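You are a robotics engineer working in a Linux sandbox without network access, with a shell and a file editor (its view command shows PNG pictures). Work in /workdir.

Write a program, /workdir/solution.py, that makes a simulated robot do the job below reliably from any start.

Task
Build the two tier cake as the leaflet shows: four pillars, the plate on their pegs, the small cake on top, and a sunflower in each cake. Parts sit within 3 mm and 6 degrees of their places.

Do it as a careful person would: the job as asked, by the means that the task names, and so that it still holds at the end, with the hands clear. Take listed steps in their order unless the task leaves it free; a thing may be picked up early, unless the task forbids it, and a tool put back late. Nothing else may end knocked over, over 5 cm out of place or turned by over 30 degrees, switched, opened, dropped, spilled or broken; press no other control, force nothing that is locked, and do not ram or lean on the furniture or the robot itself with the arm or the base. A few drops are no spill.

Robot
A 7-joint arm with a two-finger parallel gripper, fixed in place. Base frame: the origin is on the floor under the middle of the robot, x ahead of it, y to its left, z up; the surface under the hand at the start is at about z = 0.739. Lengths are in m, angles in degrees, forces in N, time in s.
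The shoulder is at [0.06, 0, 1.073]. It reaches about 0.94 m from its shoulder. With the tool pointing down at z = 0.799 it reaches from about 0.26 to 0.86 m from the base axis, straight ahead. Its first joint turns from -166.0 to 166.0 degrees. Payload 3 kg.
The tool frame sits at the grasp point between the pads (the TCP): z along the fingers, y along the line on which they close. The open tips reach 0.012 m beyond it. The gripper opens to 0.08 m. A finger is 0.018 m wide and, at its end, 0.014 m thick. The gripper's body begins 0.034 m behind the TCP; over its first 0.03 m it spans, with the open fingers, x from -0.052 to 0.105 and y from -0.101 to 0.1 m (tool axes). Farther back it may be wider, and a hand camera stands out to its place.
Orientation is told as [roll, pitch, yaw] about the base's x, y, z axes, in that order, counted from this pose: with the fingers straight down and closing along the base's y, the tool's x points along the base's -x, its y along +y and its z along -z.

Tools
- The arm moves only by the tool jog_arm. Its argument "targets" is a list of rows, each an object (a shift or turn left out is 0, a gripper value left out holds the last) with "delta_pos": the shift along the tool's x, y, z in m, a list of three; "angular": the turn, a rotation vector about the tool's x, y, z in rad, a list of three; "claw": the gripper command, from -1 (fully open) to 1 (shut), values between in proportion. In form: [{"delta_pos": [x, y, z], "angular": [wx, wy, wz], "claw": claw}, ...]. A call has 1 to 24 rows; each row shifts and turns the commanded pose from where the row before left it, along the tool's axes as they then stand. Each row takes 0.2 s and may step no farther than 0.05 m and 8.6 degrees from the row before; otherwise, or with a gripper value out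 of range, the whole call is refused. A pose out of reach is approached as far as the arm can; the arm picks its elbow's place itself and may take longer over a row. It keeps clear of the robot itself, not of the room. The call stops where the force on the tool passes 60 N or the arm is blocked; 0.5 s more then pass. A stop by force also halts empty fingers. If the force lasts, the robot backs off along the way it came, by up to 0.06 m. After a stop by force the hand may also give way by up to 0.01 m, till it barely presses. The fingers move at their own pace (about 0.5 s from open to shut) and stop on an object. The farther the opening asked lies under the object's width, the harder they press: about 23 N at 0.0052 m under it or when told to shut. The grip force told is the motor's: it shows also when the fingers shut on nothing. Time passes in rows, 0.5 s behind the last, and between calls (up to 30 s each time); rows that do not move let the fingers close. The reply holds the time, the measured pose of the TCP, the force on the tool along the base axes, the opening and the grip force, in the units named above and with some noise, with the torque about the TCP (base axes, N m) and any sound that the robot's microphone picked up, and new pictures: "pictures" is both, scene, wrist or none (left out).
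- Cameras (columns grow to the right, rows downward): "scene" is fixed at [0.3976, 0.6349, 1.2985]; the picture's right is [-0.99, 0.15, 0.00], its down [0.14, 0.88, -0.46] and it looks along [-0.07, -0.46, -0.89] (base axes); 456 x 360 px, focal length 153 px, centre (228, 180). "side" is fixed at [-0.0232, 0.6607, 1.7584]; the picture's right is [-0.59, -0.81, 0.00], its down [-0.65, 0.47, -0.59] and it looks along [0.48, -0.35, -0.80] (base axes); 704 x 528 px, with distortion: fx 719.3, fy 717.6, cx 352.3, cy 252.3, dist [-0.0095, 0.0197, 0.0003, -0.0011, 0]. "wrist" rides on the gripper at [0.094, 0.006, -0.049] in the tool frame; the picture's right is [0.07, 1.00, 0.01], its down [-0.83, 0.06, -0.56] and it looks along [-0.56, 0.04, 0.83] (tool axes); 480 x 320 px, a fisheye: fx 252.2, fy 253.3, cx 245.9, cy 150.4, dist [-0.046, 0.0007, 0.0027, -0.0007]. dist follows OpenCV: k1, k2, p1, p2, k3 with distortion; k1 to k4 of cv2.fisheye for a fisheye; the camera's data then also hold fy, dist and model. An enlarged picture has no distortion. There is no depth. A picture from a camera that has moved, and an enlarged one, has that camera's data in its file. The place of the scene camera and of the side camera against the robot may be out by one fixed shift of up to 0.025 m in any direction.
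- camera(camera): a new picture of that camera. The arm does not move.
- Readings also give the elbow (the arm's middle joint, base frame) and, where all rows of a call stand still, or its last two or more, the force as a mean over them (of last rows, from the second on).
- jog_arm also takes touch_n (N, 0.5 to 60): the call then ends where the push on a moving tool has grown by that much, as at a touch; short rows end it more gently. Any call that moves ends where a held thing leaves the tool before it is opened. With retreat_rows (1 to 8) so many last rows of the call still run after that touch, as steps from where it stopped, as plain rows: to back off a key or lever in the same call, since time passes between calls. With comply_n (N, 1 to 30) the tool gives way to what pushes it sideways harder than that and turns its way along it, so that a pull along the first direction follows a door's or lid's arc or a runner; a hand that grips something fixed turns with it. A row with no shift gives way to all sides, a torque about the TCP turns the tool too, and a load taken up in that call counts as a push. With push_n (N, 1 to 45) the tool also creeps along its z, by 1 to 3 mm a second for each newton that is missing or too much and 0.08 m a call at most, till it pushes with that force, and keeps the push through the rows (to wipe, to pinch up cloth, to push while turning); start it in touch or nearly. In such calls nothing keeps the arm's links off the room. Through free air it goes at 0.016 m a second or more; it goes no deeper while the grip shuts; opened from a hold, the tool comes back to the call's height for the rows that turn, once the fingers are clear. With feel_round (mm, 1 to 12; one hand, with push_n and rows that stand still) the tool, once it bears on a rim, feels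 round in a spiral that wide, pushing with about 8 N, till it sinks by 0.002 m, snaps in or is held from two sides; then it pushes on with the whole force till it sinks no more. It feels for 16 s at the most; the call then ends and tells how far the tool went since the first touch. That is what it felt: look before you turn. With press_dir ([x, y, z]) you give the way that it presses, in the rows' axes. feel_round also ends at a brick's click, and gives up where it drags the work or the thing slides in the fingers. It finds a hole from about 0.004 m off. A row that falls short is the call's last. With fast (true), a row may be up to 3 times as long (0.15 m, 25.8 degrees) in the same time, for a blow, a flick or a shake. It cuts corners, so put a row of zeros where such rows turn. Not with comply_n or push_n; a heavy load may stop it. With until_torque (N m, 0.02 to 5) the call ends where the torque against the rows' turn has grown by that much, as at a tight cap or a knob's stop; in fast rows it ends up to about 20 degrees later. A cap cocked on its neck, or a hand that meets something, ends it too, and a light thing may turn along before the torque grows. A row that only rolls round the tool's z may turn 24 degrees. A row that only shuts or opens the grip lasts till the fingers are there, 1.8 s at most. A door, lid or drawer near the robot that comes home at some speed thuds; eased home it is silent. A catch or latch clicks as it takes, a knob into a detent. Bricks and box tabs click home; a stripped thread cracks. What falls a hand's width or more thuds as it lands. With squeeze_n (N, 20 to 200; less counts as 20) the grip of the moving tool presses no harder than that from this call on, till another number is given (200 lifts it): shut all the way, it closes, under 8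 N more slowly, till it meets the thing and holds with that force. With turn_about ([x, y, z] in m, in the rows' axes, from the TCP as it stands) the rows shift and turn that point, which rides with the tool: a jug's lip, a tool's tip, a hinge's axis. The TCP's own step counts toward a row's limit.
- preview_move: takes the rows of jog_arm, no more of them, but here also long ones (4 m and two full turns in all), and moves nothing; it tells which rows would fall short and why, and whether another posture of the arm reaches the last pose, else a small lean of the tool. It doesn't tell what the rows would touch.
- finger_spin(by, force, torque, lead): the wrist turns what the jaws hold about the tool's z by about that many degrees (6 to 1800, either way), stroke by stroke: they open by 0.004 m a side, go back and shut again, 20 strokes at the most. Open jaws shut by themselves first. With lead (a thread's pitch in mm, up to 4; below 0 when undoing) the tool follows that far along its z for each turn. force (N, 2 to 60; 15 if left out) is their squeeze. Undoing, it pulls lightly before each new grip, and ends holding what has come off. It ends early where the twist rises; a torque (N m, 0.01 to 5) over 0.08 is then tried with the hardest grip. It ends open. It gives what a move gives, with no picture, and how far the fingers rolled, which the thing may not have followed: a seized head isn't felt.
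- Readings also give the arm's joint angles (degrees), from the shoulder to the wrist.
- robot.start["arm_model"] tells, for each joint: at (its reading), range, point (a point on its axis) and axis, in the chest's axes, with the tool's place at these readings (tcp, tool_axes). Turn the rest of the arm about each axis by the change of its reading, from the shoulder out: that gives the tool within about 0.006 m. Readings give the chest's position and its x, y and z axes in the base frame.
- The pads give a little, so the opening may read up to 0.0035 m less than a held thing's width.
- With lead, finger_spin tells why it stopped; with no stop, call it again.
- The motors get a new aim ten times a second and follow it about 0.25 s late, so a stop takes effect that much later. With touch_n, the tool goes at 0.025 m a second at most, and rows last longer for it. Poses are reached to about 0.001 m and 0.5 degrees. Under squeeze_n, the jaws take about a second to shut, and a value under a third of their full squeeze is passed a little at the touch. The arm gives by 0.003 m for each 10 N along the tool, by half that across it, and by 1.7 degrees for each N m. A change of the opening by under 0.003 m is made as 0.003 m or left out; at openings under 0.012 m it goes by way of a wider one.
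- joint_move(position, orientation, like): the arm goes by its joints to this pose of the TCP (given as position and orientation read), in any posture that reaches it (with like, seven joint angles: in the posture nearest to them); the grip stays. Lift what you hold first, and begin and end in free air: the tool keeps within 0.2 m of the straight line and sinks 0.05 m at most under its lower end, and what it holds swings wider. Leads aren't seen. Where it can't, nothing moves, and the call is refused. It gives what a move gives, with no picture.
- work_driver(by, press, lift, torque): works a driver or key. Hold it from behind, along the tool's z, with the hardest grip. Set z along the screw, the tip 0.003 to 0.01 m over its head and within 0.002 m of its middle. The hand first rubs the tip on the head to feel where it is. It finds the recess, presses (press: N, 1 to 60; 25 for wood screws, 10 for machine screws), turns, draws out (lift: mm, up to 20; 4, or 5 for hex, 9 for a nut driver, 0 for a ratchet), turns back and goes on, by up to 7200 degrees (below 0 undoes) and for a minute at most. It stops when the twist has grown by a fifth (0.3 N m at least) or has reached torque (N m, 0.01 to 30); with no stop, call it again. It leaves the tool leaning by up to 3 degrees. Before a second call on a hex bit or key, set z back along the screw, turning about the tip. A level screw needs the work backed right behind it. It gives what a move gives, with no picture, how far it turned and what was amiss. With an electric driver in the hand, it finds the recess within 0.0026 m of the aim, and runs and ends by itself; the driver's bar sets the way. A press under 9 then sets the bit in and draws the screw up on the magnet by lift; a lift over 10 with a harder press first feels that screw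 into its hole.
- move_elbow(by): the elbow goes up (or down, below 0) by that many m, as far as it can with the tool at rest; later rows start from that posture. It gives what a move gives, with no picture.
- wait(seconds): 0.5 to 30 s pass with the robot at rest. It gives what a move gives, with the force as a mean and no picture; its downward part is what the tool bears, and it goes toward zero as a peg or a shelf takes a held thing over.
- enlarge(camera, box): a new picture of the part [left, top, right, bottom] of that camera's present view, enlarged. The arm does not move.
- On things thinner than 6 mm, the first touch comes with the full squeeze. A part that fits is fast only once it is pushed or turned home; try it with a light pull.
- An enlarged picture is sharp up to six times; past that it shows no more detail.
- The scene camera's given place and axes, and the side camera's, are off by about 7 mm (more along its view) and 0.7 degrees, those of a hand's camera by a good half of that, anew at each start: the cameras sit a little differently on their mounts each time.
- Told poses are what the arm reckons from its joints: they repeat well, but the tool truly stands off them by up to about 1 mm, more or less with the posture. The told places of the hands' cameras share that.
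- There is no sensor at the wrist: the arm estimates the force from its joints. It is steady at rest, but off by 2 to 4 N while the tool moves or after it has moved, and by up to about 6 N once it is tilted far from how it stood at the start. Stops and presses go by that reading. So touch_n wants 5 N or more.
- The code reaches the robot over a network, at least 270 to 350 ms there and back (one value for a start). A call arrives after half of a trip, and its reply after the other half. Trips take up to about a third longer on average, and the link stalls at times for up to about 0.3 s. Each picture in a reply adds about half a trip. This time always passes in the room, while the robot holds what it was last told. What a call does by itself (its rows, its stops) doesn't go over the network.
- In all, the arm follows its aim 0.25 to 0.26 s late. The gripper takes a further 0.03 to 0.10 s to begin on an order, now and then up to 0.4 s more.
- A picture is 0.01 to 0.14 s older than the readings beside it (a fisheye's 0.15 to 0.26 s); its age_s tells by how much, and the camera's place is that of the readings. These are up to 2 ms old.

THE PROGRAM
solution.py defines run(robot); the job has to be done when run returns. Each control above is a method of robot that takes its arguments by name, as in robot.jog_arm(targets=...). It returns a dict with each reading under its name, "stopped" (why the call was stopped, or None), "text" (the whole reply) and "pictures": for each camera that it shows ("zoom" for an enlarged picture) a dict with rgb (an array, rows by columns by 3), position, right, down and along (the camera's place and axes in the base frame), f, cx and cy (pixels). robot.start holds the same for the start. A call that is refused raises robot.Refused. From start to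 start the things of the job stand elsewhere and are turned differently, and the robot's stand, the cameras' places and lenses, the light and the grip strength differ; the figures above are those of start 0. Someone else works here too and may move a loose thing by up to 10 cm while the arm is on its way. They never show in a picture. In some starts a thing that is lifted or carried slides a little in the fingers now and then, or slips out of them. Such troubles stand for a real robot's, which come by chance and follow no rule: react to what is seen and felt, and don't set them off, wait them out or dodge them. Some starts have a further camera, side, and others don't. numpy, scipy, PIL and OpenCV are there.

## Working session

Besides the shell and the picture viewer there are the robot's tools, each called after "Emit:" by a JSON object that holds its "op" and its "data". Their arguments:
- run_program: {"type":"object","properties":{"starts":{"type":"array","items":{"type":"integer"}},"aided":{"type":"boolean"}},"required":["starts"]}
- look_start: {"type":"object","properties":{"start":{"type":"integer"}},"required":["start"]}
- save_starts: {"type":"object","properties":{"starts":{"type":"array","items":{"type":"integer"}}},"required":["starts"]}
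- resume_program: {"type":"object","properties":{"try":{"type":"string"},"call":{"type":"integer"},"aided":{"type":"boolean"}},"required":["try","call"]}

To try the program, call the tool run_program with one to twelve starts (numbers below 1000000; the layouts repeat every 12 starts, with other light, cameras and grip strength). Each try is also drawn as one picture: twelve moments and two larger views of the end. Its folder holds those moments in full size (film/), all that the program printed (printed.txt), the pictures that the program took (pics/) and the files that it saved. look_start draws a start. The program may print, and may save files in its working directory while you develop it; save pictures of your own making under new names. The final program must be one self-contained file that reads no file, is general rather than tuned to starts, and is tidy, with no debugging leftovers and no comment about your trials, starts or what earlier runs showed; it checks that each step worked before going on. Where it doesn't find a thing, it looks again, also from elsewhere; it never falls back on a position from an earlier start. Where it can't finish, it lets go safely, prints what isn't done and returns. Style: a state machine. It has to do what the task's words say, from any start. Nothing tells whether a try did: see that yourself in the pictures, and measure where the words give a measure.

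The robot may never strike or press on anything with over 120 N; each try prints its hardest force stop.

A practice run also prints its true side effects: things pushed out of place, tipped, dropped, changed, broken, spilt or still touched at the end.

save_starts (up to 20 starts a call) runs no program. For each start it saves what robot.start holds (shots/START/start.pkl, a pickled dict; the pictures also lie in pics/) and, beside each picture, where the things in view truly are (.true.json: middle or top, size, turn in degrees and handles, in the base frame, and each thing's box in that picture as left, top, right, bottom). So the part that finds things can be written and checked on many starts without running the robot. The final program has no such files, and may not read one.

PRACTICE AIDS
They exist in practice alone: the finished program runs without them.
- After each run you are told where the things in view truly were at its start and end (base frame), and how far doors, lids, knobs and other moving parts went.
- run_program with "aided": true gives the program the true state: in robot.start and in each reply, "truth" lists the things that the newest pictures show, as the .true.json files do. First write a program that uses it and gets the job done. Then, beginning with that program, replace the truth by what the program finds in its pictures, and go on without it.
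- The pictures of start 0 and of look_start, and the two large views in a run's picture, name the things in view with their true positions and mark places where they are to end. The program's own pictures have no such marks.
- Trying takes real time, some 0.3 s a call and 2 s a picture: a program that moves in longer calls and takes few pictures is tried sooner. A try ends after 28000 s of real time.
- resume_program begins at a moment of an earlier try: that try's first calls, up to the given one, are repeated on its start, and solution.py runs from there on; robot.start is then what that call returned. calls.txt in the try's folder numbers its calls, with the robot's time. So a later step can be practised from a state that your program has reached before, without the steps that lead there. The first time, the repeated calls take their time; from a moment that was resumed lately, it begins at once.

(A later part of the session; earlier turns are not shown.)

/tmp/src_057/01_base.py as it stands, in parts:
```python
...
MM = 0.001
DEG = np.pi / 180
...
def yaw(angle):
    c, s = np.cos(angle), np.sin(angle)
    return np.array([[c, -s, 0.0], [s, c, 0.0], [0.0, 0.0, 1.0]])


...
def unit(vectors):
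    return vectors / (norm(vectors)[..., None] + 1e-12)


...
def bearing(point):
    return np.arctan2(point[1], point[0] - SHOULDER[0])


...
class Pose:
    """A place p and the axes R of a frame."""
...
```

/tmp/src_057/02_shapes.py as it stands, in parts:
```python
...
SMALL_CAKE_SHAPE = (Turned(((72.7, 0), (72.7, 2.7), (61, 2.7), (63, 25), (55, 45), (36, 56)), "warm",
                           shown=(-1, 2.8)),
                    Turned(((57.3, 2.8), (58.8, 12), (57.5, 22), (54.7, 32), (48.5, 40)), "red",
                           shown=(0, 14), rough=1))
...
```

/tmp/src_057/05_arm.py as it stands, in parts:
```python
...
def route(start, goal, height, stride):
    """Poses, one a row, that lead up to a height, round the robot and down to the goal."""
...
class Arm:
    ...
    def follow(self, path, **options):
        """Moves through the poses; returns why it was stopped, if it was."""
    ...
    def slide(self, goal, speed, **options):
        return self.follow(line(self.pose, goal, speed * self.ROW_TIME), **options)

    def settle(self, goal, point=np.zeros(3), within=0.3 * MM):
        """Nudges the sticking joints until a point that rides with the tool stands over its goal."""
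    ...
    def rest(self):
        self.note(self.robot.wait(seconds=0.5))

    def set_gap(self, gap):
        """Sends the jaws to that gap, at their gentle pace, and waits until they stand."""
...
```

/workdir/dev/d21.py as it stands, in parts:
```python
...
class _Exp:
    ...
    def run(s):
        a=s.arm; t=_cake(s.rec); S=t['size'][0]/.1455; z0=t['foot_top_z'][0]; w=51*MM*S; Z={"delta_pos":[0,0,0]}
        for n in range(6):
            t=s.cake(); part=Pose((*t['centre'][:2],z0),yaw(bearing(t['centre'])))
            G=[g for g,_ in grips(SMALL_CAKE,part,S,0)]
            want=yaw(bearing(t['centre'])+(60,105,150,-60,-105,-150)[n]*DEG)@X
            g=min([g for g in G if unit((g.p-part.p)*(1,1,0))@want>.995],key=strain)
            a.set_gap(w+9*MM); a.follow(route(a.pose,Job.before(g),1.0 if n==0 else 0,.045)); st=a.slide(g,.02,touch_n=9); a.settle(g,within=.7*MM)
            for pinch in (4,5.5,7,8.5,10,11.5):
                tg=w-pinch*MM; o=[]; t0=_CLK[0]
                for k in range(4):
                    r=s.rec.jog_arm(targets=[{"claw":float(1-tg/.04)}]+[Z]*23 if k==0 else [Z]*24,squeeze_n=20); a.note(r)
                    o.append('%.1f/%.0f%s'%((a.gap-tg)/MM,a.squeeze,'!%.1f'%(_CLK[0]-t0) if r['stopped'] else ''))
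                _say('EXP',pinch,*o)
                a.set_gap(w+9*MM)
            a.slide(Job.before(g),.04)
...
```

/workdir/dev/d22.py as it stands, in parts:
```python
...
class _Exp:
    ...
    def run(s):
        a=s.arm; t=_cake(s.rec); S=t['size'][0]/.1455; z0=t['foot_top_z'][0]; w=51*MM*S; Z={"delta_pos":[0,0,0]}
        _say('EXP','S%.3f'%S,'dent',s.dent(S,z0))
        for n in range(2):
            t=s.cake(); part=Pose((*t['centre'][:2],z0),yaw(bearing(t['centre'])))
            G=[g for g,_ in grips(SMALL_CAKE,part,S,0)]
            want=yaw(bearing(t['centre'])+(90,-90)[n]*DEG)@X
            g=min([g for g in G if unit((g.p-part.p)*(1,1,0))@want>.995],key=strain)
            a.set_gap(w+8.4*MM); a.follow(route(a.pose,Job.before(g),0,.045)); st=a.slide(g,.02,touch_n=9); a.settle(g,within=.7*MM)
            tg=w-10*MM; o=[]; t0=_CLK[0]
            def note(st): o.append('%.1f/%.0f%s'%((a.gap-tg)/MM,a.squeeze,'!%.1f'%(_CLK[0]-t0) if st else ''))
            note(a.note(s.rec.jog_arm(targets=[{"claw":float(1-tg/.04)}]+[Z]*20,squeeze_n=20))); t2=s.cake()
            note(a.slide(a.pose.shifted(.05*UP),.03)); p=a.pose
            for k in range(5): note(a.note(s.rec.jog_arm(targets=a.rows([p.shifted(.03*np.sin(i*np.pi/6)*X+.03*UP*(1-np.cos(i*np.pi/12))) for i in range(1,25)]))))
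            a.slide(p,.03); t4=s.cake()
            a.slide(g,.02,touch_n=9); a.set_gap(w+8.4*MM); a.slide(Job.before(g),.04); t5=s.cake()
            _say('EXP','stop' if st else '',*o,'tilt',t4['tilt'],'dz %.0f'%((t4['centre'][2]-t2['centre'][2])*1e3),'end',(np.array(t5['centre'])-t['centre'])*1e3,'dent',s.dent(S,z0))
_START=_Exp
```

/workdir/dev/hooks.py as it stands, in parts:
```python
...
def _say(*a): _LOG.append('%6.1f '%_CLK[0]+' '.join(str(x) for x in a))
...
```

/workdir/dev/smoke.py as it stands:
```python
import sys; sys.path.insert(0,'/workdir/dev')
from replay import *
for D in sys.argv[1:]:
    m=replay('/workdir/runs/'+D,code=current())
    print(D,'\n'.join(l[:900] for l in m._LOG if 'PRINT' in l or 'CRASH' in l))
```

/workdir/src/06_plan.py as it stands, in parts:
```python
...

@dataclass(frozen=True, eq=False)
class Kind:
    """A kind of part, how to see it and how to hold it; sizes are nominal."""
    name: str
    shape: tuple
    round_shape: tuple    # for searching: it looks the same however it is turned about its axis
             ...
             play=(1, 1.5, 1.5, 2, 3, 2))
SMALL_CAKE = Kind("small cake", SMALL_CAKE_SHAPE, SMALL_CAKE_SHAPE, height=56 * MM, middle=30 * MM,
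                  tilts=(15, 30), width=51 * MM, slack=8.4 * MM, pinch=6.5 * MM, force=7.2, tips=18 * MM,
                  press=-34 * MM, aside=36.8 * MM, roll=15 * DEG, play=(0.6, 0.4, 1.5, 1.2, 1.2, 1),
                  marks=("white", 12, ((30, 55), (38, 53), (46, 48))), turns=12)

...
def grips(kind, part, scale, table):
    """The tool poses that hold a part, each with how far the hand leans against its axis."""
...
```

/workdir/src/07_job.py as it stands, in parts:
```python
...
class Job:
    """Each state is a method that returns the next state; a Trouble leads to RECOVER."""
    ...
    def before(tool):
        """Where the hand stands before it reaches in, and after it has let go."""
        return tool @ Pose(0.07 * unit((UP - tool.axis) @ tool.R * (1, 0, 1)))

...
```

Emit:
{"op": "run_program", "data": {"starts": [124,121,112,102,135,106,122,119], "aided": true}}

```text
start 124: the program ran to its end; ended at 147 s after 63 calls; force stops 0; side effects: tc upper on the floor; picture: runs/063_start124/film.png
truly, at the start (base frame, m): large lemon ring cake middle [0.342, 0.462, 0.779], turned -9.0 degrees; white cake pillar middle [0.063, 0.554, 0.786], turned -100.0 degrees; white cake pillar middle [0.102, 0.587, 0.786], turned -93.0 degrees; white cake pillar middle [0.142, 0.62, 0.786], turned -42.0 degrees; white cake pillar middle [0.181, 0.653, 0.786], turned 56.0 degrees; sunflower pick middle [-0.078, 0.668, 0.757], turned 119.0 degrees; white separator plate middle [0.629, 0.292, 0.75], turned -54.0 degrees; red velvet top tier middle [0.505, 0.143, 0.788], turned -23.0 degrees; sunflower pick middle [0.095, 0.822, 0.757], turned 95.0 degrees; round riser middle [0.51, 0.135, 0.747], turned -48.0 degrees
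truly, at the end (base frame, m): large lemon ring cake middle [0.342, 0.462, 0.779], turned -9.0 degrees; white cake pillar middle [0.063, 0.554, 0.786], turned -100.0 degrees; white cake pillar middle [0.102, 0.587, 0.786], turned -93.0 degrees; white cake pillar middle [0.142, 0.62, 0.786], turned -42.0 degrees; white cake pillar middle [0.181, 0.653, 0.786], turned 56.0 degrees; sunflower pick middle [-0.078, 0.668, 0.757], turned 119.0 degrees; white separator plate middle [0.629, 0.292, 0.75], turned -54.0 degrees; red velvet top tier middle [0.69, 0.189, 0.02], turned -124.0 degrees; sunflower pick middle [0.095, 0.822, 0.757], turned 95.0 degrees; round riser middle [0.513, 0.133, 0.747], turned -49.0 degrees; leaflet middle [0.744, 0.561, 0.858], turned -41.0 degrees

start 121: the program ran to its end; ended at 144 s after 62 calls; force stops 1, the hardest at 60 N; side effects: none; picture: runs/063_start121/film.png
truly, at the start (base frame, m): large lemon ring cake middle [0.258, 0.486, 0.792], turned -120.0 degrees; white cake pillar middle [0.016, 0.559, 0.799], turned 161.0 degrees; white cake pillar middle [0.043, 0.603, 0.799], turned -120.0 degrees; white cake pillar middle [0.071, 0.647, 0.799], turned 130.0 degrees; white cake pillar middle [0.098, 0.691, 0.799], turned 61.0 degrees; sunflower pick middle [-0.081, 0.785, 0.771], turned 35.0 degrees; white separator plate middle [0.593, 0.377, 0.764], turned -36.0 degrees; red velvet top tier middle [0.416, 0.163, 0.801], turned 147.0 degrees; sunflower pick middle [0.218, 0.854, 0.771], turned 47.0 degrees; pillar block middle [0.057, 0.625, 0.764], turned -32.0 degrees
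truly, at the end (base frame, m): large lemon ring cake middle [0.258, 0.486, 0.792], turned -120.0 degrees; white cake pillar middle [0.016, 0.559, 0.799], turned 161.0 degrees; white cake pillar middle [0.043, 0.603, 0.799], turned -120.0 degrees; white cake pillar middle [0.071, 0.647, 0.799], turned 130.0 degrees; white cake pillar middle [0.098, 0.691, 0.799], turned 61.0 degrees; sunflower pick middle [-0.081, 0.785, 0.771], turned 35.0 degrees; white separator plate middle [0.593, 0.377, 0.764], turned -36.0 degrees; red velvet top tier middle [0.418, 0.159, 0.801], turned 152.0 degrees; sunflower pick middle [0.218, 0.854, 0.771], turned 47.0 degrees; round riser middle [0.425, 0.184, 0.76], turned -22.0 degrees

start 112: the program ran to its end; ended at 143 s after 64 calls; force stops 0; side effects: none; picture: runs/063_start112/film.png
truly, at the start (base frame, m): large lemon ring cake middle [0.343, 0.462, 0.779], turned -9.0 degrees; white cake pillar middle [0.063, 0.554, 0.786], turned -100.0 degrees; white cake pillar middle [0.102, 0.587, 0.786], turned -93.0 degrees; white cake pillar middle [0.142, 0.62, 0.786], turned -42.0 degrees; white cake pillar middle [0.181, 0.653, 0.786], turned 56.0 degrees; sunflower pick middle [-0.078, 0.668, 0.757], turned 119.0 degrees; white separator plate middle [0.629, 0.292, 0.75], turned -54.0 degrees; red velvet top tier middle [0.505, 0.143, 0.788], turned -24.0 degrees; sunflower pick middle [0.096, 0.822, 0.757], turned 95.0 degrees; pillar block middle [0.122, 0.603, 0.751], turned -50.0 degrees
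truly, at the end (base frame, m): large lemon ring cake middle [0.343, 0.462, 0.779], turned -9.0 degrees; white cake pillar middle [0.063, 0.554, 0.786], turned -100.0 degrees; white cake pillar middle [0.102, 0.587, 0.786], turned -93.0 degrees; white cake pillar middle [0.142, 0.62, 0.786], turned -42.0 degrees; white cake pillar middle [0.181, 0.653, 0.786], turned 56.0 degrees; sunflower pick middle [-0.078, 0.668, 0.757], turned 119.0 degrees; white separator plate middle [0.629, 0.292, 0.75], turned -54.0 degrees; red velvet top tier middle [0.504, 0.141, 0.788], turned -30.0 degrees; sunflower pick middle [0.096, 0.822, 0.757], turned 95.0 degrees; round riser middle [0.51, 0.135, 0.747], turned -48.0 degrees

start 102: the program ran to its end; ended at 147 s after 64 calls; force stops 0; side effects: none; picture: runs/063_start102/film.png
truly, at the start (base frame, m): large lemon ring cake middle [0.436, 0.236, 0.782], turned -172.0 degrees; white cake pillar middle [0.415, 0.485, 0.789], turned -175.0 degrees; white cake pillar middle [0.467, 0.491, 0.789], turned 3.0 degrees; white cake pillar middle [0.519, 0.497, 0.789], turned 46.0 degrees; white cake pillar middle [0.571, 0.502, 0.789], turned 15.0 degrees; sunflower pick middle [0.4, 0.672, 0.76], turned 160.0 degrees; white separator plate middle [0.549, -0.029, 0.753], turned 33.0 degrees; red velvet top tier middle [0.396, -0.114, 0.792], turned 161.0 degrees; sunflower pick middle [0.594, 0.671, 0.754], turned -124.0 degrees; pillar block middle [0.493, 0.494, 0.753], turned -84.0 degrees; round riser middle [0.382, -0.126, 0.749], turned -103.0 degrees
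truly, at the end (base frame, m): large lemon ring cake middle [0.436, 0.236, 0.782], turned -172.0 degrees; white cake pillar middle [0.415, 0.485, 0.789], turned -175.0 degrees; white cake pillar middle [0.467, 0.491, 0.789], turned 3.0 degrees; white cake pillar middle [0.519, 0.497, 0.789], turned 46.0 degrees; white cake pillar middle [0.571, 0.502, 0.789], turned 15.0 degrees; sunflower pick middle [0.4, 0.672, 0.76], turned 160.0 degrees; white separator plate middle [0.549, -0.029, 0.753], turned 33.0 degrees; red velvet top tier middle [0.397, -0.113, 0.792], turned 160.0 degrees; sunflower pick middle [0.594, 0.671, 0.754], turned -124.0 degrees; round riser middle [0.382, -0.126, 0.749], turned -103.0 degrees; leaflet middle [0.814, 0.005, 0.86], turned -79.0 degrees

start 135: the program ran to its end; ended at 140 s after 62 calls; force stops 0; side effects: none; picture: runs/063_start135/film.png
truly, at the start (base frame, m): large lemon ring cake middle [0.509, 0.147, 0.794], turned -76.0 degrees; white cake pillar middle [0.459, 0.395, 0.801], turned 86.0 degrees; white cake pillar middle [0.512, 0.399, 0.801], turned 40.0 degrees; white cake pillar middle [0.564, 0.404, 0.801], turned -35.0 degrees; white cake pillar middle [0.617, 0.408, 0.801], turned -79.0 degrees; sunflower pick middle [0.422, 0.501, 0.772], turned 175.0 degrees; white separator plate middle [0.621, -0.211, 0.765], turned 88.0 degrees; red velvet top tier middle [0.422, -0.186, 0.804], turned 169.0 degrees; sunflower pick middle [0.691, 0.61, 0.772], turned -104.0 degrees; round riser middle [0.433, -0.205, 0.761], turned -102.0 degrees
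truly, at the end (base frame, m): large lemon ring cake middle [0.509, 0.147, 0.794], turned -76.0 degrees; white cake pillar middle [0.459, 0.395, 0.801], turned 86.0 degrees; white cake pillar middle [0.512, 0.399, 0.801], turned 40.0 degrees; white cake pillar middle [0.564, 0.404, 0.801], turned -35.0 degrees; white cake pillar middle [0.617, 0.408, 0.801], turned -79.0 degrees; sunflower pick middle [0.422, 0.501, 0.772], turned 175.0 degrees; white separator plate middle [0.621, -0.211, 0.765], turned 88.0 degrees; red velvet top tier middle [0.423, -0.189, 0.804], turned 170.0 degrees; sunflower pick middle [0.691, 0.61, 0.772], turned -104.0 degrees; round riser middle [0.433, -0.205, 0.761], turned -102.0 degrees

start 106: the program ran to its end; ended at 147 s after 63 calls; force stops 0; side effects: none; picture: runs/063_start106/film.png
truly, at the start (base frame, m): large lemon ring cake middle [0.577, 0.217, 0.786], turned -110.0 degrees; white cake pillar middle [0.467, 0.437, 0.793], turned 42.0 degrees; white cake pillar middle [0.52, 0.439, 0.793], turned 103.0 degrees; white cake pillar middle [0.574, 0.441, 0.793], turned 85.0 degrees; white cake pillar middle [0.627, 0.443, 0.793], turned -151.0 degrees; sunflower pick middle [0.481, 0.674, 0.764], turned 177.0 degrees; white separator plate middle [0.608, -0.086, 0.757], turned 100.0 degrees; red velvet top tier middle [0.42, -0.135, 0.794], turned 103.0 degrees; sunflower pick middle [0.693, 0.633, 0.764], turned 162.0 degrees
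truly, at the end (base frame, m): large lemon ring cake middle [0.577, 0.217, 0.786], turned -110.0 degrees; white cake pillar middle [0.467, 0.437, 0.793], turned 42.0 degrees; white cake pillar middle [0.52, 0.439, 0.793], turned 103.0 degrees; white cake pillar middle [0.574, 0.441, 0.793], turned 85.0 degrees; white cake pillar middle [0.627, 0.443, 0.793], turned -151.0 degrees; sunflower pick middle [0.481, 0.674, 0.764], turned 177.0 degrees; white separator plate middle [0.608, -0.086, 0.757], turned 100.0 degrees; red velvet top tier middle [0.419, -0.135, 0.794], turned 105.0 degrees; sunflower pick middle [0.693, 0.633, 0.764], turned 162.0 degrees; round riser middle [0.43, -0.142, 0.752], turned -98.0 degrees; leaflet middle [0.857, 0.007, 0.874], turned -93.0 degrees

start 122: the program ran to its end; ended at 144 s after 65 calls; force stops 0; side effects: none; picture: runs/063_start122/film.png
truly, at the start (base frame, m): large lemon ring cake middle [0.326, 0.396, 0.785], turned -67.0 degrees; white cake pillar middle [0.163, 0.547, 0.792], turned 34.0 degrees; white cake pillar middle [0.21, 0.573, 0.792], turned -147.0 degrees; white cake pillar middle [0.256, 0.6, 0.792], turned -168.0 degrees; white cake pillar middle [0.303, 0.626, 0.792], turned 162.0 degrees; sunflower pick middle [-0.034, 0.696, 0.762], turned 100.0 degrees; white separator plate middle [0.664, 0.132, 0.755], turned -113.0 degrees; red velvet top tier middle [0.47, 0.007, 0.793], turned -146.0 degrees; sunflower pick middle [0.07, 0.779, 0.762], turned 13.0 degrees; pillar block middle [0.233, 0.587, 0.755], turned -60.0 degrees
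truly, at the end (base frame, m): large lemon ring cake middle [0.326, 0.396, 0.785], turned -67.0 degrees; white cake pillar middle [0.163, 0.547, 0.792], turned 34.0 degrees; white cake pillar middle [0.21, 0.573, 0.792], turned -147.0 degrees; white cake pillar middle [0.256, 0.6, 0.792], turned -168.0 degrees; white cake pillar middle [0.303, 0.626, 0.792], turned 162.0 degrees; sunflower pick middle [-0.034, 0.696, 0.762], turned 100.0 degrees; white separator plate middle [0.664, 0.132, 0.755], turned -113.0 degrees; red velvet top tier middle [0.559, -0.011, 0.782], turned -119.0 degrees; sunflower pick middle [0.07, 0.779, 0.762], turned 13.0 degrees; round riser middle [0.471, -0.015, 0.75], turned -52.0 degrees

start 119: the program ran to its end; ended at 150 s after 67 calls; force stops 0; side effects: none; picture: runs/063_start119/film.png
truly, at the start (base frame, m): large lemon ring cake middle [0.525, 0.382, 0.791], turned 50.0 degrees; white cake pillar middle [0.334, 0.538, 0.798], turned -14.0 degrees; white cake pillar middle [0.372, 0.577, 0.798], turned 149.0 degrees; white cake pillar middle [0.41, 0.616, 0.798], turned 171.0 degrees; white cake pillar middle [0.448, 0.655, 0.798], turned -81.0 degrees; sunflower pick middle [0.19, 0.596, 0.773], turned 93.0 degrees; white separator plate middle [0.808, 0.196, 0.761], turned -56.0 degrees; red velvet top tier middle [0.682, 0.059, 0.799], turned -51.0 degrees; sunflower pick middle [0.363, 0.776, 0.768], turned 156.0 degrees
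truly, at the end (base frame, m): large lemon ring cake middle [0.525, 0.382, 0.791], turned 50.0 degrees; white cake pillar middle [0.334, 0.538, 0.798], turned -14.0 degrees; white cake pillar middle [0.372, 0.577, 0.798], turned 149.0 degrees; white cake pillar middle [0.41, 0.616, 0.798], turned 171.0 degrees; white cake pillar middle [0.448, 0.655, 0.798], turned -81.0 degrees; sunflower pick middle [0.19, 0.596, 0.773], turned 93.0 degrees; white separator plate middle [0.808, 0.196, 0.761], turned -56.0 degrees; red velvet top tier middle [0.759, 0.066, 0.799], turned -35.0 degrees; sunflower pick middle [0.363, 0.776, 0.768], turned 156.0 degrees; round riser middle [0.771, 0.052, 0.755], turned -42.0 degrees; leaflet middle [0.934, 0.46, 0.876], turned -50.0 degrees
```

```bash
cd /workdir && for d in runs/063_*; do echo -n "${d#*start} "; grep -h -A12 'CRASH' $d/log.txt | tail -3; grep -h EXP $d/log.txt | cut -c12-; done
```

```text
102 S0.997 dent 0.002/q0.86
 1.4/7 1.4/7 1.4/7 1.4/6 1.4/6 1.4/6 1.4/6 tilt 2 dz 49 end [ 0. -2.  0.] dent 0.002/q0.86
 1.4/10 1.4/7 1.4/7 1.4/7 1.4/7 1.4/7 1.4/7 tilt 1 dz 51 end [1. 3. 0.] dent 0.002/q0.86
106 S1.010 dent 0.003/q0.86
 4.9/13 5.1/13 5.1/14 4.9/14 4.9/13 4.9/13 4.9/13 tilt 2 dz 51 end [-2. -1.  0.] dent 0.003/q0.86
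 5.5/14 5.5/14 5.5/15 5.5/14 5.3/14 5.3/13 5.3/13 tilt 2 dz 50 end [1. 1. 0.] dent 0.003/q0.85
112 S0.976 dent 0.002/q0.87
 1.2/12 1.0/12 1.0/11 0.7/10 0.7/9 0.7/9 0.7/9 tilt 2 dz 51 end [ 1. -4.  0.] dent 0.002/q0.87
 0.4/9 0.4/10 0.2/9 0.2/8 0.2/8!20.9 0.2/7 -0.1/7 tilt 2 dz 51 end [-2.  2.  0.] dent 0.004/q0.87
119 S1.038 dent 0.003/q0.87
 2.3/17!3.6 0.9/6 0.7/6 0.7/6 0.7/6 0.7/5 0.7/5 tilt 7 dz 50 end [ 0. -3.  0.] dent 0.003/q0.87
 3.3/17!4.5 0.3/1!9.5 0.3/0 0.3/0 0.3/0 0.3/0 0.3/0 tilt 0 dz -2 end [77. 10.  0.] dent 0.011/q0.87
121 S0.976 dent 0.002/q0.85
 1.3/12 1.4/12 1.4/12 1.4/12 1.4/13 1.4/12 1.4/12 tilt 2 dz 50 end [ 1. -4.  0.] dent 0.018/q0.85
 1.8/12!2.3 1.3/10 0.9/8 0.8/9 1.0/10 1.0/9 1.2/9 tilt 6 dz 51 end [1. 0. 0.] dent 0.018/q0.85
122 S1.017 dent 0.002/q0.87
 2.3/12 2.3/12 1.3/8 1.3/8 1.3/8 -2.5/28!29.8 -1.3/0 tilt 15 dz -11 end [ 95. -12. -11.] dent 0.029/q0.41
 2.3/9 1.3/7 1.3/7 1.3/6 1.3/6 1.3/7 1.3/7 tilt 13 dz 44 end [-6. -6.  0.] dent 0.016/q0.37
124 S0.976 dent 0.002/q0.87
 0.9/8 6.0/30 1.4/13 1.2/9 1.0/8 3.8/0!30.9 0.1/0 tilt 0 dz -769 end [ 185.   46. -768.] dent 0.045/q0.01
 0.4/0 0.4/0 0.4/0 0.4/0 0.4/0 0.4/0 0.4/0 tilt 0 dz 0 end [0. 0. 0.] dent 0.040/q0.01
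135 S1.010 dent 0.002/q0.86
 4.4/14 4.6/14 4.5/14 4.5/14 4.5/14 4.5/14 4.5/14 tilt 2 dz 50 end [-1. -4.  0.] dent 0.002/q0.87
 4.5/15 4.6/14 4.6/15 4.5/14 4.5/14 4.5/14 4.5/14 tilt 1 dz 49 end [2. 1. 0.] dent 0.002/q0.87
```

```bash
cd /workdir && cat > dev/d23.py <<'E'

def _cake(rec):
    for e in rec.tape[::-1]:
        for t in e[2].get('truth') or []:
            if t['name'].startswith('red'): return t
_V=[(15,18,36.8,51),(15,24,37,49.5),(22,24,37.5,49),(28,22,38.5,50),(28,26,38.5,48)]
_P=(6.5,9.5); _N=30
class _Exp:
    def __init__(s,rec): s.rec=rec; s.arm=Arm(rec)
    def cake(s):
        s.rec.camera(camera='wrist'); return _cake(s.rec)
    def run(s):
        a=s.arm; t=_cake(s.rec); S=t['size'][0]/.1455; z0=t['foot_top_z'][0]; Z={"delta_pos":[0,0,0]}
        for n in range(_N):
            roll,tips,aside,width=_V[-1-n%len(_V)]; pinch=_P[n%2]; w=width*MM*S
            t=s.cake(); part=Pose((*t['centre'][:2],z0),yaw(bearing(t['centre'])))
            if t['tilt']>3 or abs(t['foot_top_z'][0]-z0)>.004: _say('LOST',n); break
            K=replace(SMALL_CAKE,roll=roll*DEG,tips=tips*MM,aside=aside*MM)
            G=[g for g,_ in grips(K,part,S,0)]
            want=yaw(bearing(t['centre'])+(60,90,120,-120,-90,-60,-45)[n%7]*DEG)@X
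            g=min([g for g in G if unit((g.p-part.p)*(1,1,0))@want>.995],key=strain)
            a.set_gap(w+9*MM); a.follow(route(a.pose,Job.before(g),z0+.13,.045)); st=a.slide(g,.02,touch_n=9); a.settle(g,within=.7*MM)
            tg=w-pinch*MM; ev=0
            for k in range(3):
                r=s.rec.jog_arm(targets=[{"claw":float(1-tg/.04)}]+[Z]*23 if k==0 else [Z]*24,squeeze_n=20); a.note(r); ev+=bool(r['stopped'])
            _say('EXP','%d/%d/%.1f'%(roll,tips,pinch),'%.1f/%.0f%s%s'%((a.gap-tg)/MM,a.squeeze,'!'*ev,'T'*bool(st)))
            a.set_gap(w+9*MM); a.rest(); a.slide(Job.before(g),.03)
_START=_Exp
E
./mk dev/d23.py
```

```text
(no output)
```

Emit:
{"op": "run_program", "data": {"starts": [124,121,119,122], "aided": true}}

```text
start 124: the program ran to its end; ended at 179 s after 63 calls; force stops 0; side effects: tc upper is still touched; picture: runs/064_start124/film.png
truly, at the start (base frame, m): large lemon ring cake middle [0.342, 0.462, 0.779], turned -9.0 degrees; white cake pillar middle [0.063, 0.554, 0.786], turned -100.0 degrees; white cake pillar middle [0.102, 0.587, 0.786], turned -93.0 degrees; white cake pillar middle [0.142, 0.62, 0.786], turned -42.0 degrees; white cake pillar middle [0.181, 0.653, 0.786], turned 56.0 degrees; sunflower pick middle [-0.078, 0.668, 0.757], turned 119.0 degrees; white separator plate middle [0.629, 0.292, 0.75], turned -54.0 degrees; red velvet top tier middle [0.505, 0.143, 0.788], turned -23.0 degrees; sunflower pick middle [0.095, 0.822, 0.757], turned 95.0 degrees; round riser middle [0.51, 0.135, 0.747], turned -48.0 degrees
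truly, at the end (base frame, m): large lemon ring cake middle [0.342, 0.462, 0.779], turned -9.0 degrees; white cake pillar middle [0.063, 0.554, 0.786], turned -100.0 degrees; white cake pillar middle [0.102, 0.587, 0.786], turned -93.0 degrees; white cake pillar middle [0.142, 0.62, 0.786], turned -42.0 degrees; white cake pillar middle [0.181, 0.653, 0.786], turned 56.0 degrees; sunflower pick middle [-0.078, 0.668, 0.757], turned 119.0 degrees; white separator plate middle [0.629, 0.292, 0.75], turned -54.0 degrees; red velvet top tier middle [0.515, 0.108, 0.851], turned -37.0 degrees; sunflower pick middle [0.095, 0.822, 0.757], turned 95.0 degrees; round riser middle [0.511, 0.132, 0.747], turned -48.0 degrees

start 121: the program ran to its end; ended at 191 s after 68 calls; force stops 0; side effects: none; picture: runs/064_start121/film.png
truly, at the start (base frame, m): large lemon ring cake middle [0.258, 0.486, 0.792], turned -120.0 degrees; white cake pillar middle [0.016, 0.559, 0.799], turned 161.0 degrees; white cake pillar middle [0.043, 0.603, 0.799], turned -120.0 degrees; white cake pillar middle [0.071, 0.647, 0.799], turned 130.0 degrees; white cake pillar middle [0.098, 0.691, 0.799], turned 61.0 degrees; sunflower pick middle [-0.081, 0.785, 0.771], turned 35.0 degrees; white separator plate middle [0.593, 0.377, 0.764], turned -36.0 degrees; red velvet top tier middle [0.416, 0.163, 0.801], turned 147.0 degrees; sunflower pick middle [0.218, 0.854, 0.771], turned 47.0 degrees; pillar block middle [0.057, 0.625, 0.764], turned -32.0 degrees
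truly, at the end (base frame, m): large lemon ring cake middle [0.258, 0.486, 0.792], turned -120.0 degrees; white cake pillar middle [0.016, 0.559, 0.799], turned 161.0 degrees; white cake pillar middle [0.043, 0.603, 0.799], turned -120.0 degrees; white cake pillar middle [0.071, 0.647, 0.799], turned 130.0 degrees; white cake pillar middle [0.098, 0.691, 0.799], turned 61.0 degrees; sunflower pick middle [-0.081, 0.785, 0.771], turned 35.0 degrees; white separator plate middle [0.593, 0.377, 0.764], turned -36.0 degrees; red velvet top tier middle [0.424, 0.145, 0.798], turned 136.0 degrees; sunflower pick middle [0.218, 0.854, 0.771], turned 47.0 degrees; round riser middle [0.438, 0.198, 0.76], turned -22.0 degrees

start 119: the program ran to its end; ended at 363 s after 129 calls; force stops 0; side effects: none; picture: runs/064_start119/film.png
truly, at the start (base frame, m): large lemon ring cake middle [0.525, 0.382, 0.791], turned 50.0 degrees; white cake pillar middle [0.334, 0.538, 0.798], turned -14.0 degrees; white cake pillar middle [0.372, 0.577, 0.798], turned 149.0 degrees; white cake pillar middle [0.41, 0.616, 0.798], turned 171.0 degrees; white cake pillar middle [0.448, 0.655, 0.798], turned -81.0 degrees; sunflower pick middle [0.19, 0.596, 0.773], turned 93.0 degrees; white separator plate middle [0.808, 0.196, 0.761], turned -56.0 degrees; red velvet top tier middle [0.682, 0.059, 0.799], turned -51.0 degrees; sunflower pick middle [0.363, 0.776, 0.768], turned 156.0 degrees
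truly, at the end (base frame, m): large lemon ring cake middle [0.525, 0.382, 0.791], turned 50.0 degrees; white cake pillar middle [0.334, 0.538, 0.798], turned -14.0 degrees; white cake pillar middle [0.372, 0.577, 0.798], turned 149.0 degrees; white cake pillar middle [0.41, 0.616, 0.798], turned 171.0 degrees; white cake pillar middle [0.448, 0.655, 0.798], turned -81.0 degrees; sunflower pick middle [0.19, 0.596, 0.773], turned 93.0 degrees; white separator plate middle [0.808, 0.196, 0.761], turned -56.0 degrees; red velvet top tier middle [0.686, 0.061, 0.795], turned -69.0 degrees; sunflower pick middle [0.363, 0.776, 0.768], turned 156.0 degrees; round riser middle [0.735, 0.033, 0.755], turned -57.0 degrees; leaflet middle [0.934, 0.46, 0.876], turned -50.0 degrees

start 122: the program ran to its end; ended at 1103 s after 391 calls; force stops 0; side effects: none; picture: runs/064_start122/film.png
truly, at the start (base frame, m): large lemon ring cake middle [0.326, 0.396, 0.785], turned -67.0 degrees; white cake pillar middle [0.163, 0.547, 0.792], turned 34.0 degrees; white cake pillar middle [0.21, 0.573, 0.792], turned -147.0 degrees; white cake pillar middle [0.256, 0.6, 0.792], turned -168.0 degrees; white cake pillar middle [0.303, 0.626, 0.792], turned 162.0 degrees; sunflower pick middle [-0.034, 0.696, 0.762], turned 100.0 degrees; white separator plate middle [0.664, 0.132, 0.755], turned -113.0 degrees; red velvet top tier middle [0.47, 0.007, 0.793], turned -146.0 degrees; sunflower pick middle [0.07, 0.779, 0.762], turned 13.0 degrees; pillar block middle [0.233, 0.587, 0.755], turned -60.0 degrees
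truly, at the end (base frame, m): large lemon ring cake middle [0.326, 0.396, 0.785], turned -67.0 degrees; white cake pillar middle [0.163, 0.547, 0.792], turned 34.0 degrees; white cake pillar middle [0.21, 0.573, 0.792], turned -147.0 degrees; white cake pillar middle [0.256, 0.6, 0.792], turned -168.0 degrees; white cake pillar middle [0.303, 0.626, 0.792], turned 162.0 degrees; sunflower pick middle [-0.034, 0.696, 0.762], turned 100.0 degrees; white separator plate middle [0.664, 0.132, 0.755], turned -113.0 degrees; red velvet top tier middle [0.481, 0.027, 0.793], turned -136.0 degrees; sunflower pick middle [0.07, 0.779, 0.762], turned 13.0 degrees; round riser middle [0.495, -0.011, 0.75], turned -54.0 degrees; leaflet middle [0.716, 0.464, 0.867], turned -51.0 degrees
```

```bash
cd /workdir && for d in runs/064_*; do echo "${d#*start} "; grep -h -A12 'CRASH' $d/log.txt | tail -3; grep LOST $d/log.txt; grep -h EXP $d/log.txt | awk '{a[$3]=a[$3]" "$4} END{for(k in a) print k, a[k]}' | sort | paste - -; done
```

```text
119 
 362.4 LOST 10
15/18/6.5  -0.2/3!	15/18/9.5  0.4/4!
15/24/6.5  -0.1/3!	15/24/9.5  0.5/6
22/24/6.5  0.8/5!	22/24/9.5  0.6/10
28/22/6.5  1.2/8!	28/22/9.5  0.8/8
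28/26/6.5  0.3/8!	28/26/9.5  1.3/11
121 
 190.7 LOST 5
15/18/6.5  -0.5/1!	15/24/9.5  0.8/5
22/24/6.5  1.0/8	28/22/9.5  1.5/12
28/26/6.5  1.7/10	
122 
15/18/6.5  0.4/6 1.3/4 0.7/3	15/18/9.5  1.1/7 1.8/10 0.8/6
15/24/6.5  0.6/5! 0.9/3 0.9/6!	15/24/9.5  2.3/12 1.7/8 1.7/10
22/24/6.5  1.5/8 1.5/9 1.2/7	22/24/9.5  1.9/12 1.9/10 2.3/12
28/22/6.5  1.4/9 1.0/8 1.4/8	28/22/9.5  3.1/15 2.8/13 2.8/14
28/26/6.5  2.2/10 1.2/9 1.9/10	28/26/9.5  2.9/14 2.3/12 2.6/14
124 
 178.8 LOST 5
15/18/6.5  0.4/4!	15/24/9.5  1.2/8
22/24/6.5  0.6/4!	28/22/9.5  1.7/10
28/26/6.5  1.0/9	
```

```bash
cd /workdir && python - <<'E'
s=open('dev/d22.py').read()
s=s.replace("w=51*MM*S","w=49.5*MM*S; K=replace(SMALL_CAKE,roll=25*DEG,tips=23*MM,aside=38.5*MM)").replace("grips(SMALL_CAKE,","grips(K,").replace("range(2):","range(4):").replace("(90,-90)[n]","(90,-90,60,-120)[n]").replace("8.4*MM","10*MM").replace("w-10*MM","w-8*MM").replace("Job.before(g),0,","Job.before(g),z0+.13,")
s=s.replace("            G=[","            if t['tilt']>3 or abs(t['foot_top_z'][0]-z0)>.004: _say('EXP LOST',n); break\n            G=[")
s=s.replace("tg=w-8*MM;","t1=s.cake(); tg=w-8*MM;").replace("'stop' if st else '',","'stop' if st else '','in %.1f cl %.1f'%((np.array(t1['centre'])-t['centre'])@want*1e3,(np.array(t2['centre'])-t1['centre'])@want*1e3),")
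open('dev/d24.py','w').write(s)
E
./mk dev/d24.py
```

```text
(no output)
```

Emit:
{"op": "run_program", "data": {"starts": [124,121,112,119,122,135], "aided": true}}

```text
start 124: the program ran to its end; ended at 288 s after 123 calls; force stops 0; side effects: none; picture: runs/065_start124/film.png
truly, at the start (base frame, m): large lemon ring cake middle [0.342, 0.462, 0.779], turned -9.0 degrees; white cake pillar middle [0.063, 0.554, 0.786], turned -100.0 degrees; white cake pillar middle [0.102, 0.587, 0.786], turned -93.0 degrees; white cake pillar middle [0.142, 0.62, 0.786], turned -42.0 degrees; white cake pillar middle [0.181, 0.653, 0.786], turned 56.0 degrees; sunflower pick middle [-0.078, 0.668, 0.757], turned 119.0 degrees; white separator plate middle [0.629, 0.292, 0.75], turned -54.0 degrees; red velvet top tier middle [0.505, 0.143, 0.788], turned -23.0 degrees; sunflower pick middle [0.095, 0.822, 0.757], turned 95.0 degrees; round riser middle [0.51, 0.135, 0.747], turned -48.0 degrees
truly, at the end (base frame, m): large lemon ring cake middle [0.342, 0.462, 0.779], turned -9.0 degrees; white cake pillar middle [0.063, 0.554, 0.786], turned -100.0 degrees; white cake pillar middle [0.102, 0.587, 0.786], turned -93.0 degrees; white cake pillar middle [0.142, 0.62, 0.786], turned -42.0 degrees; white cake pillar middle [0.181, 0.653, 0.786], turned 56.0 degrees; sunflower pick middle [-0.078, 0.668, 0.757], turned 119.0 degrees; white separator plate middle [0.629, 0.292, 0.75], turned -54.0 degrees; red velvet top tier middle [0.506, 0.142, 0.788], turned -21.0 degrees; sunflower pick middle [0.095, 0.822, 0.757], turned 95.0 degrees; round riser middle [0.51, 0.135, 0.747], turned -48.0 degrees

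start 121: the program ran to its end; ended at 289 s after 121 calls; force stops 1, the hardest at 60 N; side effects: none; picture: runs/065_start121/film.png
truly, at the start (base frame, m): large lemon ring cake middle [0.258, 0.486, 0.792], turned -120.0 degrees; white cake pillar middle [0.016, 0.559, 0.799], turned 161.0 degrees; white cake pillar middle [0.043, 0.603, 0.799], turned -120.0 degrees; white cake pillar middle [0.071, 0.647, 0.799], turned 130.0 degrees; white cake pillar middle [0.098, 0.691, 0.799], turned 61.0 degrees; sunflower pick middle [-0.081, 0.785, 0.771], turned 35.0 degrees; white separator plate middle [0.593, 0.377, 0.764], turned -36.0 degrees; red velvet top tier middle [0.416, 0.163, 0.801], turned 147.0 degrees; sunflower pick middle [0.218, 0.854, 0.771], turned 47.0 degrees; pillar block middle [0.057, 0.625, 0.764], turned -32.0 degrees
truly, at the end (base frame, m): large lemon ring cake middle [0.258, 0.486, 0.792], turned -120.0 degrees; white cake pillar middle [0.016, 0.559, 0.799], turned 161.0 degrees; white cake pillar middle [0.043, 0.603, 0.799], turned -120.0 degrees; white cake pillar middle [0.071, 0.647, 0.799], turned 130.0 degrees; white cake pillar middle [0.098, 0.691, 0.799], turned 61.0 degrees; sunflower pick middle [-0.081, 0.785, 0.771], turned 35.0 degrees; white separator plate middle [0.593, 0.377, 0.764], turned -36.0 degrees; red velvet top tier middle [0.417, 0.156, 0.801], turned 158.0 degrees; sunflower pick middle [0.218, 0.854, 0.771], turned 47.0 degrees; round riser middle [0.427, 0.182, 0.76], turned -21.0 degrees

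start 112: the program ran to its end; ended at 287 s after 124 calls; force stops 0; side effects: none; picture: runs/065_start112/film.png
truly, at the start (base frame, m): large lemon ring cake middle [0.343, 0.462, 0.779], turned -9.0 degrees; white cake pillar middle [0.063, 0.554, 0.786], turned -100.0 degrees; white cake pillar middle [0.102, 0.587, 0.786], turned -93.0 degrees; white cake pillar middle [0.142, 0.62, 0.786], turned -42.0 degrees; white cake pillar middle [0.181, 0.653, 0.786], turned 56.0 degrees; sunflower pick middle [-0.078, 0.668, 0.757], turned 119.0 degrees; white separator plate middle [0.629, 0.292, 0.75], turned -54.0 degrees; red velvet top tier middle [0.505, 0.143, 0.788], turned -24.0 degrees; sunflower pick middle [0.096, 0.822, 0.757], turned 95.0 degrees; pillar block middle [0.122, 0.603, 0.751], turned -50.0 degrees
truly, at the end (base frame, m): large lemon ring cake middle [0.343, 0.462, 0.779], turned -9.0 degrees; white cake pillar middle [0.063, 0.554, 0.786], turned -100.0 degrees; white cake pillar middle [0.102, 0.587, 0.786], turned -93.0 degrees; white cake pillar middle [0.142, 0.62, 0.786], turned -42.0 degrees; white cake pillar middle [0.181, 0.653, 0.786], turned 56.0 degrees; sunflower pick middle [-0.078, 0.668, 0.757], turned 119.0 degrees; white separator plate middle [0.629, 0.292, 0.75], turned -54.0 degrees; red velvet top tier middle [0.506, 0.142, 0.788], turned -28.0 degrees; sunflower pick middle [0.096, 0.822, 0.757], turned 95.0 degrees; round riser middle [0.51, 0.135, 0.747], turned -49.0 degrees

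start 119: the program ran to its end; ended at 78 s after 39 calls; force stops 0; side effects: none; picture: runs/065_start119/film.png
truly, at the start (base frame, m): large lemon ring cake middle [0.525, 0.382, 0.791], turned 50.0 degrees; white cake pillar middle [0.334, 0.538, 0.798], turned -14.0 degrees; white cake pillar middle [0.372, 0.577, 0.798], turned 149.0 degrees; white cake pillar middle [0.41, 0.616, 0.798], turned 171.0 degrees; white cake pillar middle [0.448, 0.655, 0.798], turned -81.0 degrees; sunflower pick middle [0.19, 0.596, 0.773], turned 93.0 degrees; white separator plate middle [0.808, 0.196, 0.761], turned -56.0 degrees; red velvet top tier middle [0.682, 0.059, 0.799], turned -51.0 degrees; sunflower pick middle [0.363, 0.776, 0.768], turned 156.0 degrees
truly, at the end (base frame, m): large lemon ring cake middle [0.525, 0.382, 0.791], turned 50.0 degrees; white cake pillar middle [0.334, 0.538, 0.798], turned -14.0 degrees; white cake pillar middle [0.372, 0.577, 0.798], turned 149.0 degrees; white cake pillar middle [0.41, 0.616, 0.798], turned 171.0 degrees; white cake pillar middle [0.448, 0.655, 0.798], turned -81.0 degrees; sunflower pick middle [0.19, 0.596, 0.773], turned 93.0 degrees; white separator plate middle [0.808, 0.196, 0.761], turned -56.0 degrees; red velvet top tier middle [0.665, 0.088, 0.79], turned -58.0 degrees; sunflower pick middle [0.363, 0.776, 0.768], turned 156.0 degrees; round riser middle [0.71, 0.026, 0.755], turned -47.0 degrees; leaflet middle [0.934, 0.46, 0.876], turned -50.0 degrees

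start 122: the program ran to its end; ended at 144 s after 67 calls; force stops 0; side effects: none; picture: runs/065_start122/film.png
truly, at the start (base frame, m): large lemon ring cake middle [0.326, 0.396, 0.785], turned -67.0 degrees; white cake pillar middle [0.163, 0.547, 0.792], turned 34.0 degrees; white cake pillar middle [0.21, 0.573, 0.792], turned -147.0 degrees; white cake pillar middle [0.256, 0.6, 0.792], turned -168.0 degrees; white cake pillar middle [0.303, 0.626, 0.792], turned 162.0 degrees; sunflower pick middle [-0.034, 0.696, 0.762], turned 100.0 degrees; white separator plate middle [0.664, 0.132, 0.755], turned -113.0 degrees; red velvet top tier middle [0.47, 0.007, 0.793], turned -146.0 degrees; sunflower pick middle [0.07, 0.779, 0.762], turned 13.0 degrees; pillar block middle [0.233, 0.587, 0.755], turned -60.0 degrees
truly, at the end (base frame, m): large lemon ring cake middle [0.326, 0.396, 0.785], turned -67.0 degrees; white cake pillar middle [0.163, 0.547, 0.792], turned 34.0 degrees; white cake pillar middle [0.21, 0.573, 0.792], turned -147.0 degrees; white cake pillar middle [0.256, 0.6, 0.792], turned -168.0 degrees; white cake pillar middle [0.303, 0.626, 0.792], turned 162.0 degrees; sunflower pick middle [-0.034, 0.696, 0.762], turned 100.0 degrees; white separator plate middle [0.664, 0.132, 0.755], turned -113.0 degrees; red velvet top tier middle [0.575, -0.011, 0.78], turned -141.0 degrees; sunflower pick middle [0.07, 0.779, 0.762], turned 13.0 degrees; round riser middle [0.468, -0.019, 0.75], turned -53.0 degrees

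start 135: the program ran to its end; ended at 278 s after 122 calls; force stops 0; side effects: none; picture: runs/065_start135/film.png
truly, at the start (base frame, m): large lemon ring cake middle [0.509, 0.147, 0.794], turned -76.0 degrees; white cake pillar middle [0.459, 0.395, 0.801], turned 86.0 degrees; white cake pillar middle [0.512, 0.399, 0.801], turned 40.0 degrees; white cake pillar middle [0.564, 0.404, 0.801], turned -35.0 degrees; white cake pillar middle [0.617, 0.408, 0.801], turned -79.0 degrees; sunflower pick middle [0.422, 0.501, 0.772], turned 175.0 degrees; white separator plate middle [0.621, -0.211, 0.765], turned 88.0 degrees; red velvet top tier middle [0.422, -0.186, 0.804], turned 169.0 degrees; sunflower pick middle [0.691, 0.61, 0.772], turned -104.0 degrees; round riser middle [0.433, -0.205, 0.761], turned -102.0 degrees
truly, at the end (base frame, m): large lemon ring cake middle [0.509, 0.147, 0.794], turned -76.0 degrees; white cake pillar middle [0.459, 0.395, 0.801], turned 86.0 degrees; white cake pillar middle [0.512, 0.399, 0.801], turned 40.0 degrees; white cake pillar middle [0.564, 0.404, 0.801], turned -35.0 degrees; white cake pillar middle [0.617, 0.408, 0.801], turned -79.0 degrees; sunflower pick middle [0.422, 0.501, 0.772], turned 175.0 degrees; white separator plate middle [0.621, -0.211, 0.765], turned 88.0 degrees; red velvet top tier middle [0.422, -0.188, 0.804], turned 169.0 degrees; sunflower pick middle [0.691, 0.61, 0.772], turned -104.0 degrees; round riser middle [0.433, -0.205, 0.761], turned -102.0 degrees
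```

```bash
cd /workdir && for d in runs/065_*; do echo -n "${d#*start} "; grep -h -A12 'CRASH' $d/log.txt | tail -3; grep -h EXP $d/log.txt | cut -c12-; done
```

```text
112 S0.976 dent 0.002/q0.87
 in 0.0 cl 1.0 0.5/8 0.5/9 0.5/8 0.5/9 0.5/8 0.5/9 0.5/8 tilt 4 dz 48 end [ 2. -4.  0.] dent 0.002/q0.87
 in 0.0 cl -0.3 0.7/9 0.7/9 0.7/9 0.7/9 0.7/8 0.7/9 0.7/9 tilt 4 dz 49 end [-1.  4.  0.] dent 0.002/q0.86
 in 0.0 cl -0.2 0.7/11 0.5/10 0.7/10 0.7/10 0.7/11 0.7/11 0.7/11 tilt 5 dz 49 end [ 0. -4.  0.] dent 0.002/q0.86
 in 0.0 cl 0.2 1.0/11 1.0/10 1.0/10 1.0/11 1.0/10 1.0/10 1.0/10 tilt 4 dz 49 end [0. 3. 0.] dent 0.002/q0.86
119 S1.038 dent 0.003/q0.87
 in 0.0 cl -0.1 0.4/7 0.4/8 0.4/8 -1.0/0!16.8 -1.0/0 -1.0/0 -1.0/0 tilt 16 dz -11 end [-17.  29.  -9.] dent 0.028/q0.63
LOST 1
121 S0.976 dent 0.002/q0.85
 in 0.0 cl 0.4 1.6/10 1.8/11 1.8/11 1.8/12 1.8/11 1.8/11 1.7/12 tilt 4 dz 49 end [ 1. -3.  0.] dent 0.020/q0.84
 in 0.0 cl 11.3 1.6/10 0.8/7 0.9/8 0.9/8 0.9/8 0.9/8 1.0/8 tilt 7 dz 50 end [ 2. -1.  0.] dent 0.020/q0.84
 in 0.0 cl -0.1 1.3/11 1.4/12 1.4/12 1.4/12 1.4/12 1.4/12 1.4/12 tilt 4 dz 49 end [-1. -2.  0.] dent 0.022/q0.84
 in 0.0 cl 11.0 1.6/11!3.9 0.9/9 1.4/11 0.8/9 0.9/9 0.9/9 0.9/9 tilt 9 dz 50 end [-1. -1.  0.] dent 0.022/q0.84
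122 S1.017 dent 0.002/q0.87
 in 0.0 cl 1.0 2.1/11 2.1/11 2.1/11 2.1/11 1.8/10 1.8/11 1.8/10 tilt 3 dz 50 end [ 1. -1.  0.] dent 0.002/q0.88
 in 0.0 cl 1.0 2.1/13 2.4/12 2.4/13 2.1/12 2.1/12 -2.4/30!29.1 -0.2/0 tilt 12 dz -14 end [104. -17. -13.] dent 0.013/q0.60
LOST 2
124 S0.976 dent 0.002/q0.87
 in 0.0 cl 1.0 1.6/8 1.4/7 0.7/4 0.7/4 0.7/5 0.7/4 0.7/4 tilt 4 dz 45 end [ 1. -2.  0.] dent 0.002/q0.88
 in 0.0 cl 1.3 1.4/7 1.2/7 1.0/6 1.0/7 1.0/7 1.0/6 1.0/6 tilt 3 dz 50 end [-1.  1.  0.] dent 0.002/q0.88
 in 0.0 cl 0.2 1.6/9 1.6/9 1.6/9 1.4/9 1.4/9 1.4/8 1.4/8 tilt 4 dz 49 end [ 1. -2.  0.] dent 0.002/q0.89
 in 0.0 cl 0.2 0.8/9 0.7/8 0.7/8 0.7/8 0.7/8 0.7/8 0.7/8 tilt 4 dz 49 end [0. 2. 0.] dent 0.002/q0.88
135 S1.010 dent 0.002/q0.86
 in 0.0 cl 0.0 5.1/16 5.2/16 5.1/16 5.1/16 5.1/16 5.1/16 5.1/16 tilt 2 dz 49 end [ 0. -1.  0.] dent 0.002/q0.87
 in 0.0 cl 0.9 4.8/15 4.9/15 4.9/15 4.9/15 4.9/15 4.9/15 4.9/15 tilt 2 dz 49 end [0. 0. 0.] dent 0.002/q0.86
 in 0.0 cl 0.0 4.8/15 5.1/15 5.1/16 5.1/16 5.1/15 5.1/16 5.1/16 tilt 3 dz 48 end [0. 0. 0.] dent 0.001/q0.87
 in 0.0 cl -0.3 5.1/15 5.1/16 5.1/16 5.1/16 5.1/16 5.1/16 5.1/15 tilt 2 dz 50 end [ 0. -1.  0.] dent 0.002/q0.86
```

```bash
cd /workdir && python - <<'E'
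p='src/06_plan.py'; s=open(p).read()
old=s[s.index('SMALL_CAKE = Kind('):s.index('\n\n\n@dataclass(frozen=True, eq=False)\nclass Step')]
new='''SMALL_CAKE = Kind("small cake", SMALL_CAKE_SHAPE, SMALL_CAKE_SHAPE, height=56 * MM, middle=30 * MM,
                  tilts=(15, 30), width=49.5 * MM, slack=10 * MM, pinch=8.2 * MM, force=7.8, tips=23 * MM,
                  press=-34 * MM, aside=38.3 * MM, roll=25 * DEG, play=(0.6, 0.6, 1.5, 2.5, 1.2, 1),
                  marks=("white", 12, ((30, 55), (38, 53), (46, 48))), turns=12)'''
open(p,'w').write(s.replace(old,new))
E
./mk; python dev/smoke.py 040_start78 | tail -1
```

```text
 762.1 PRINT the cake is built
```

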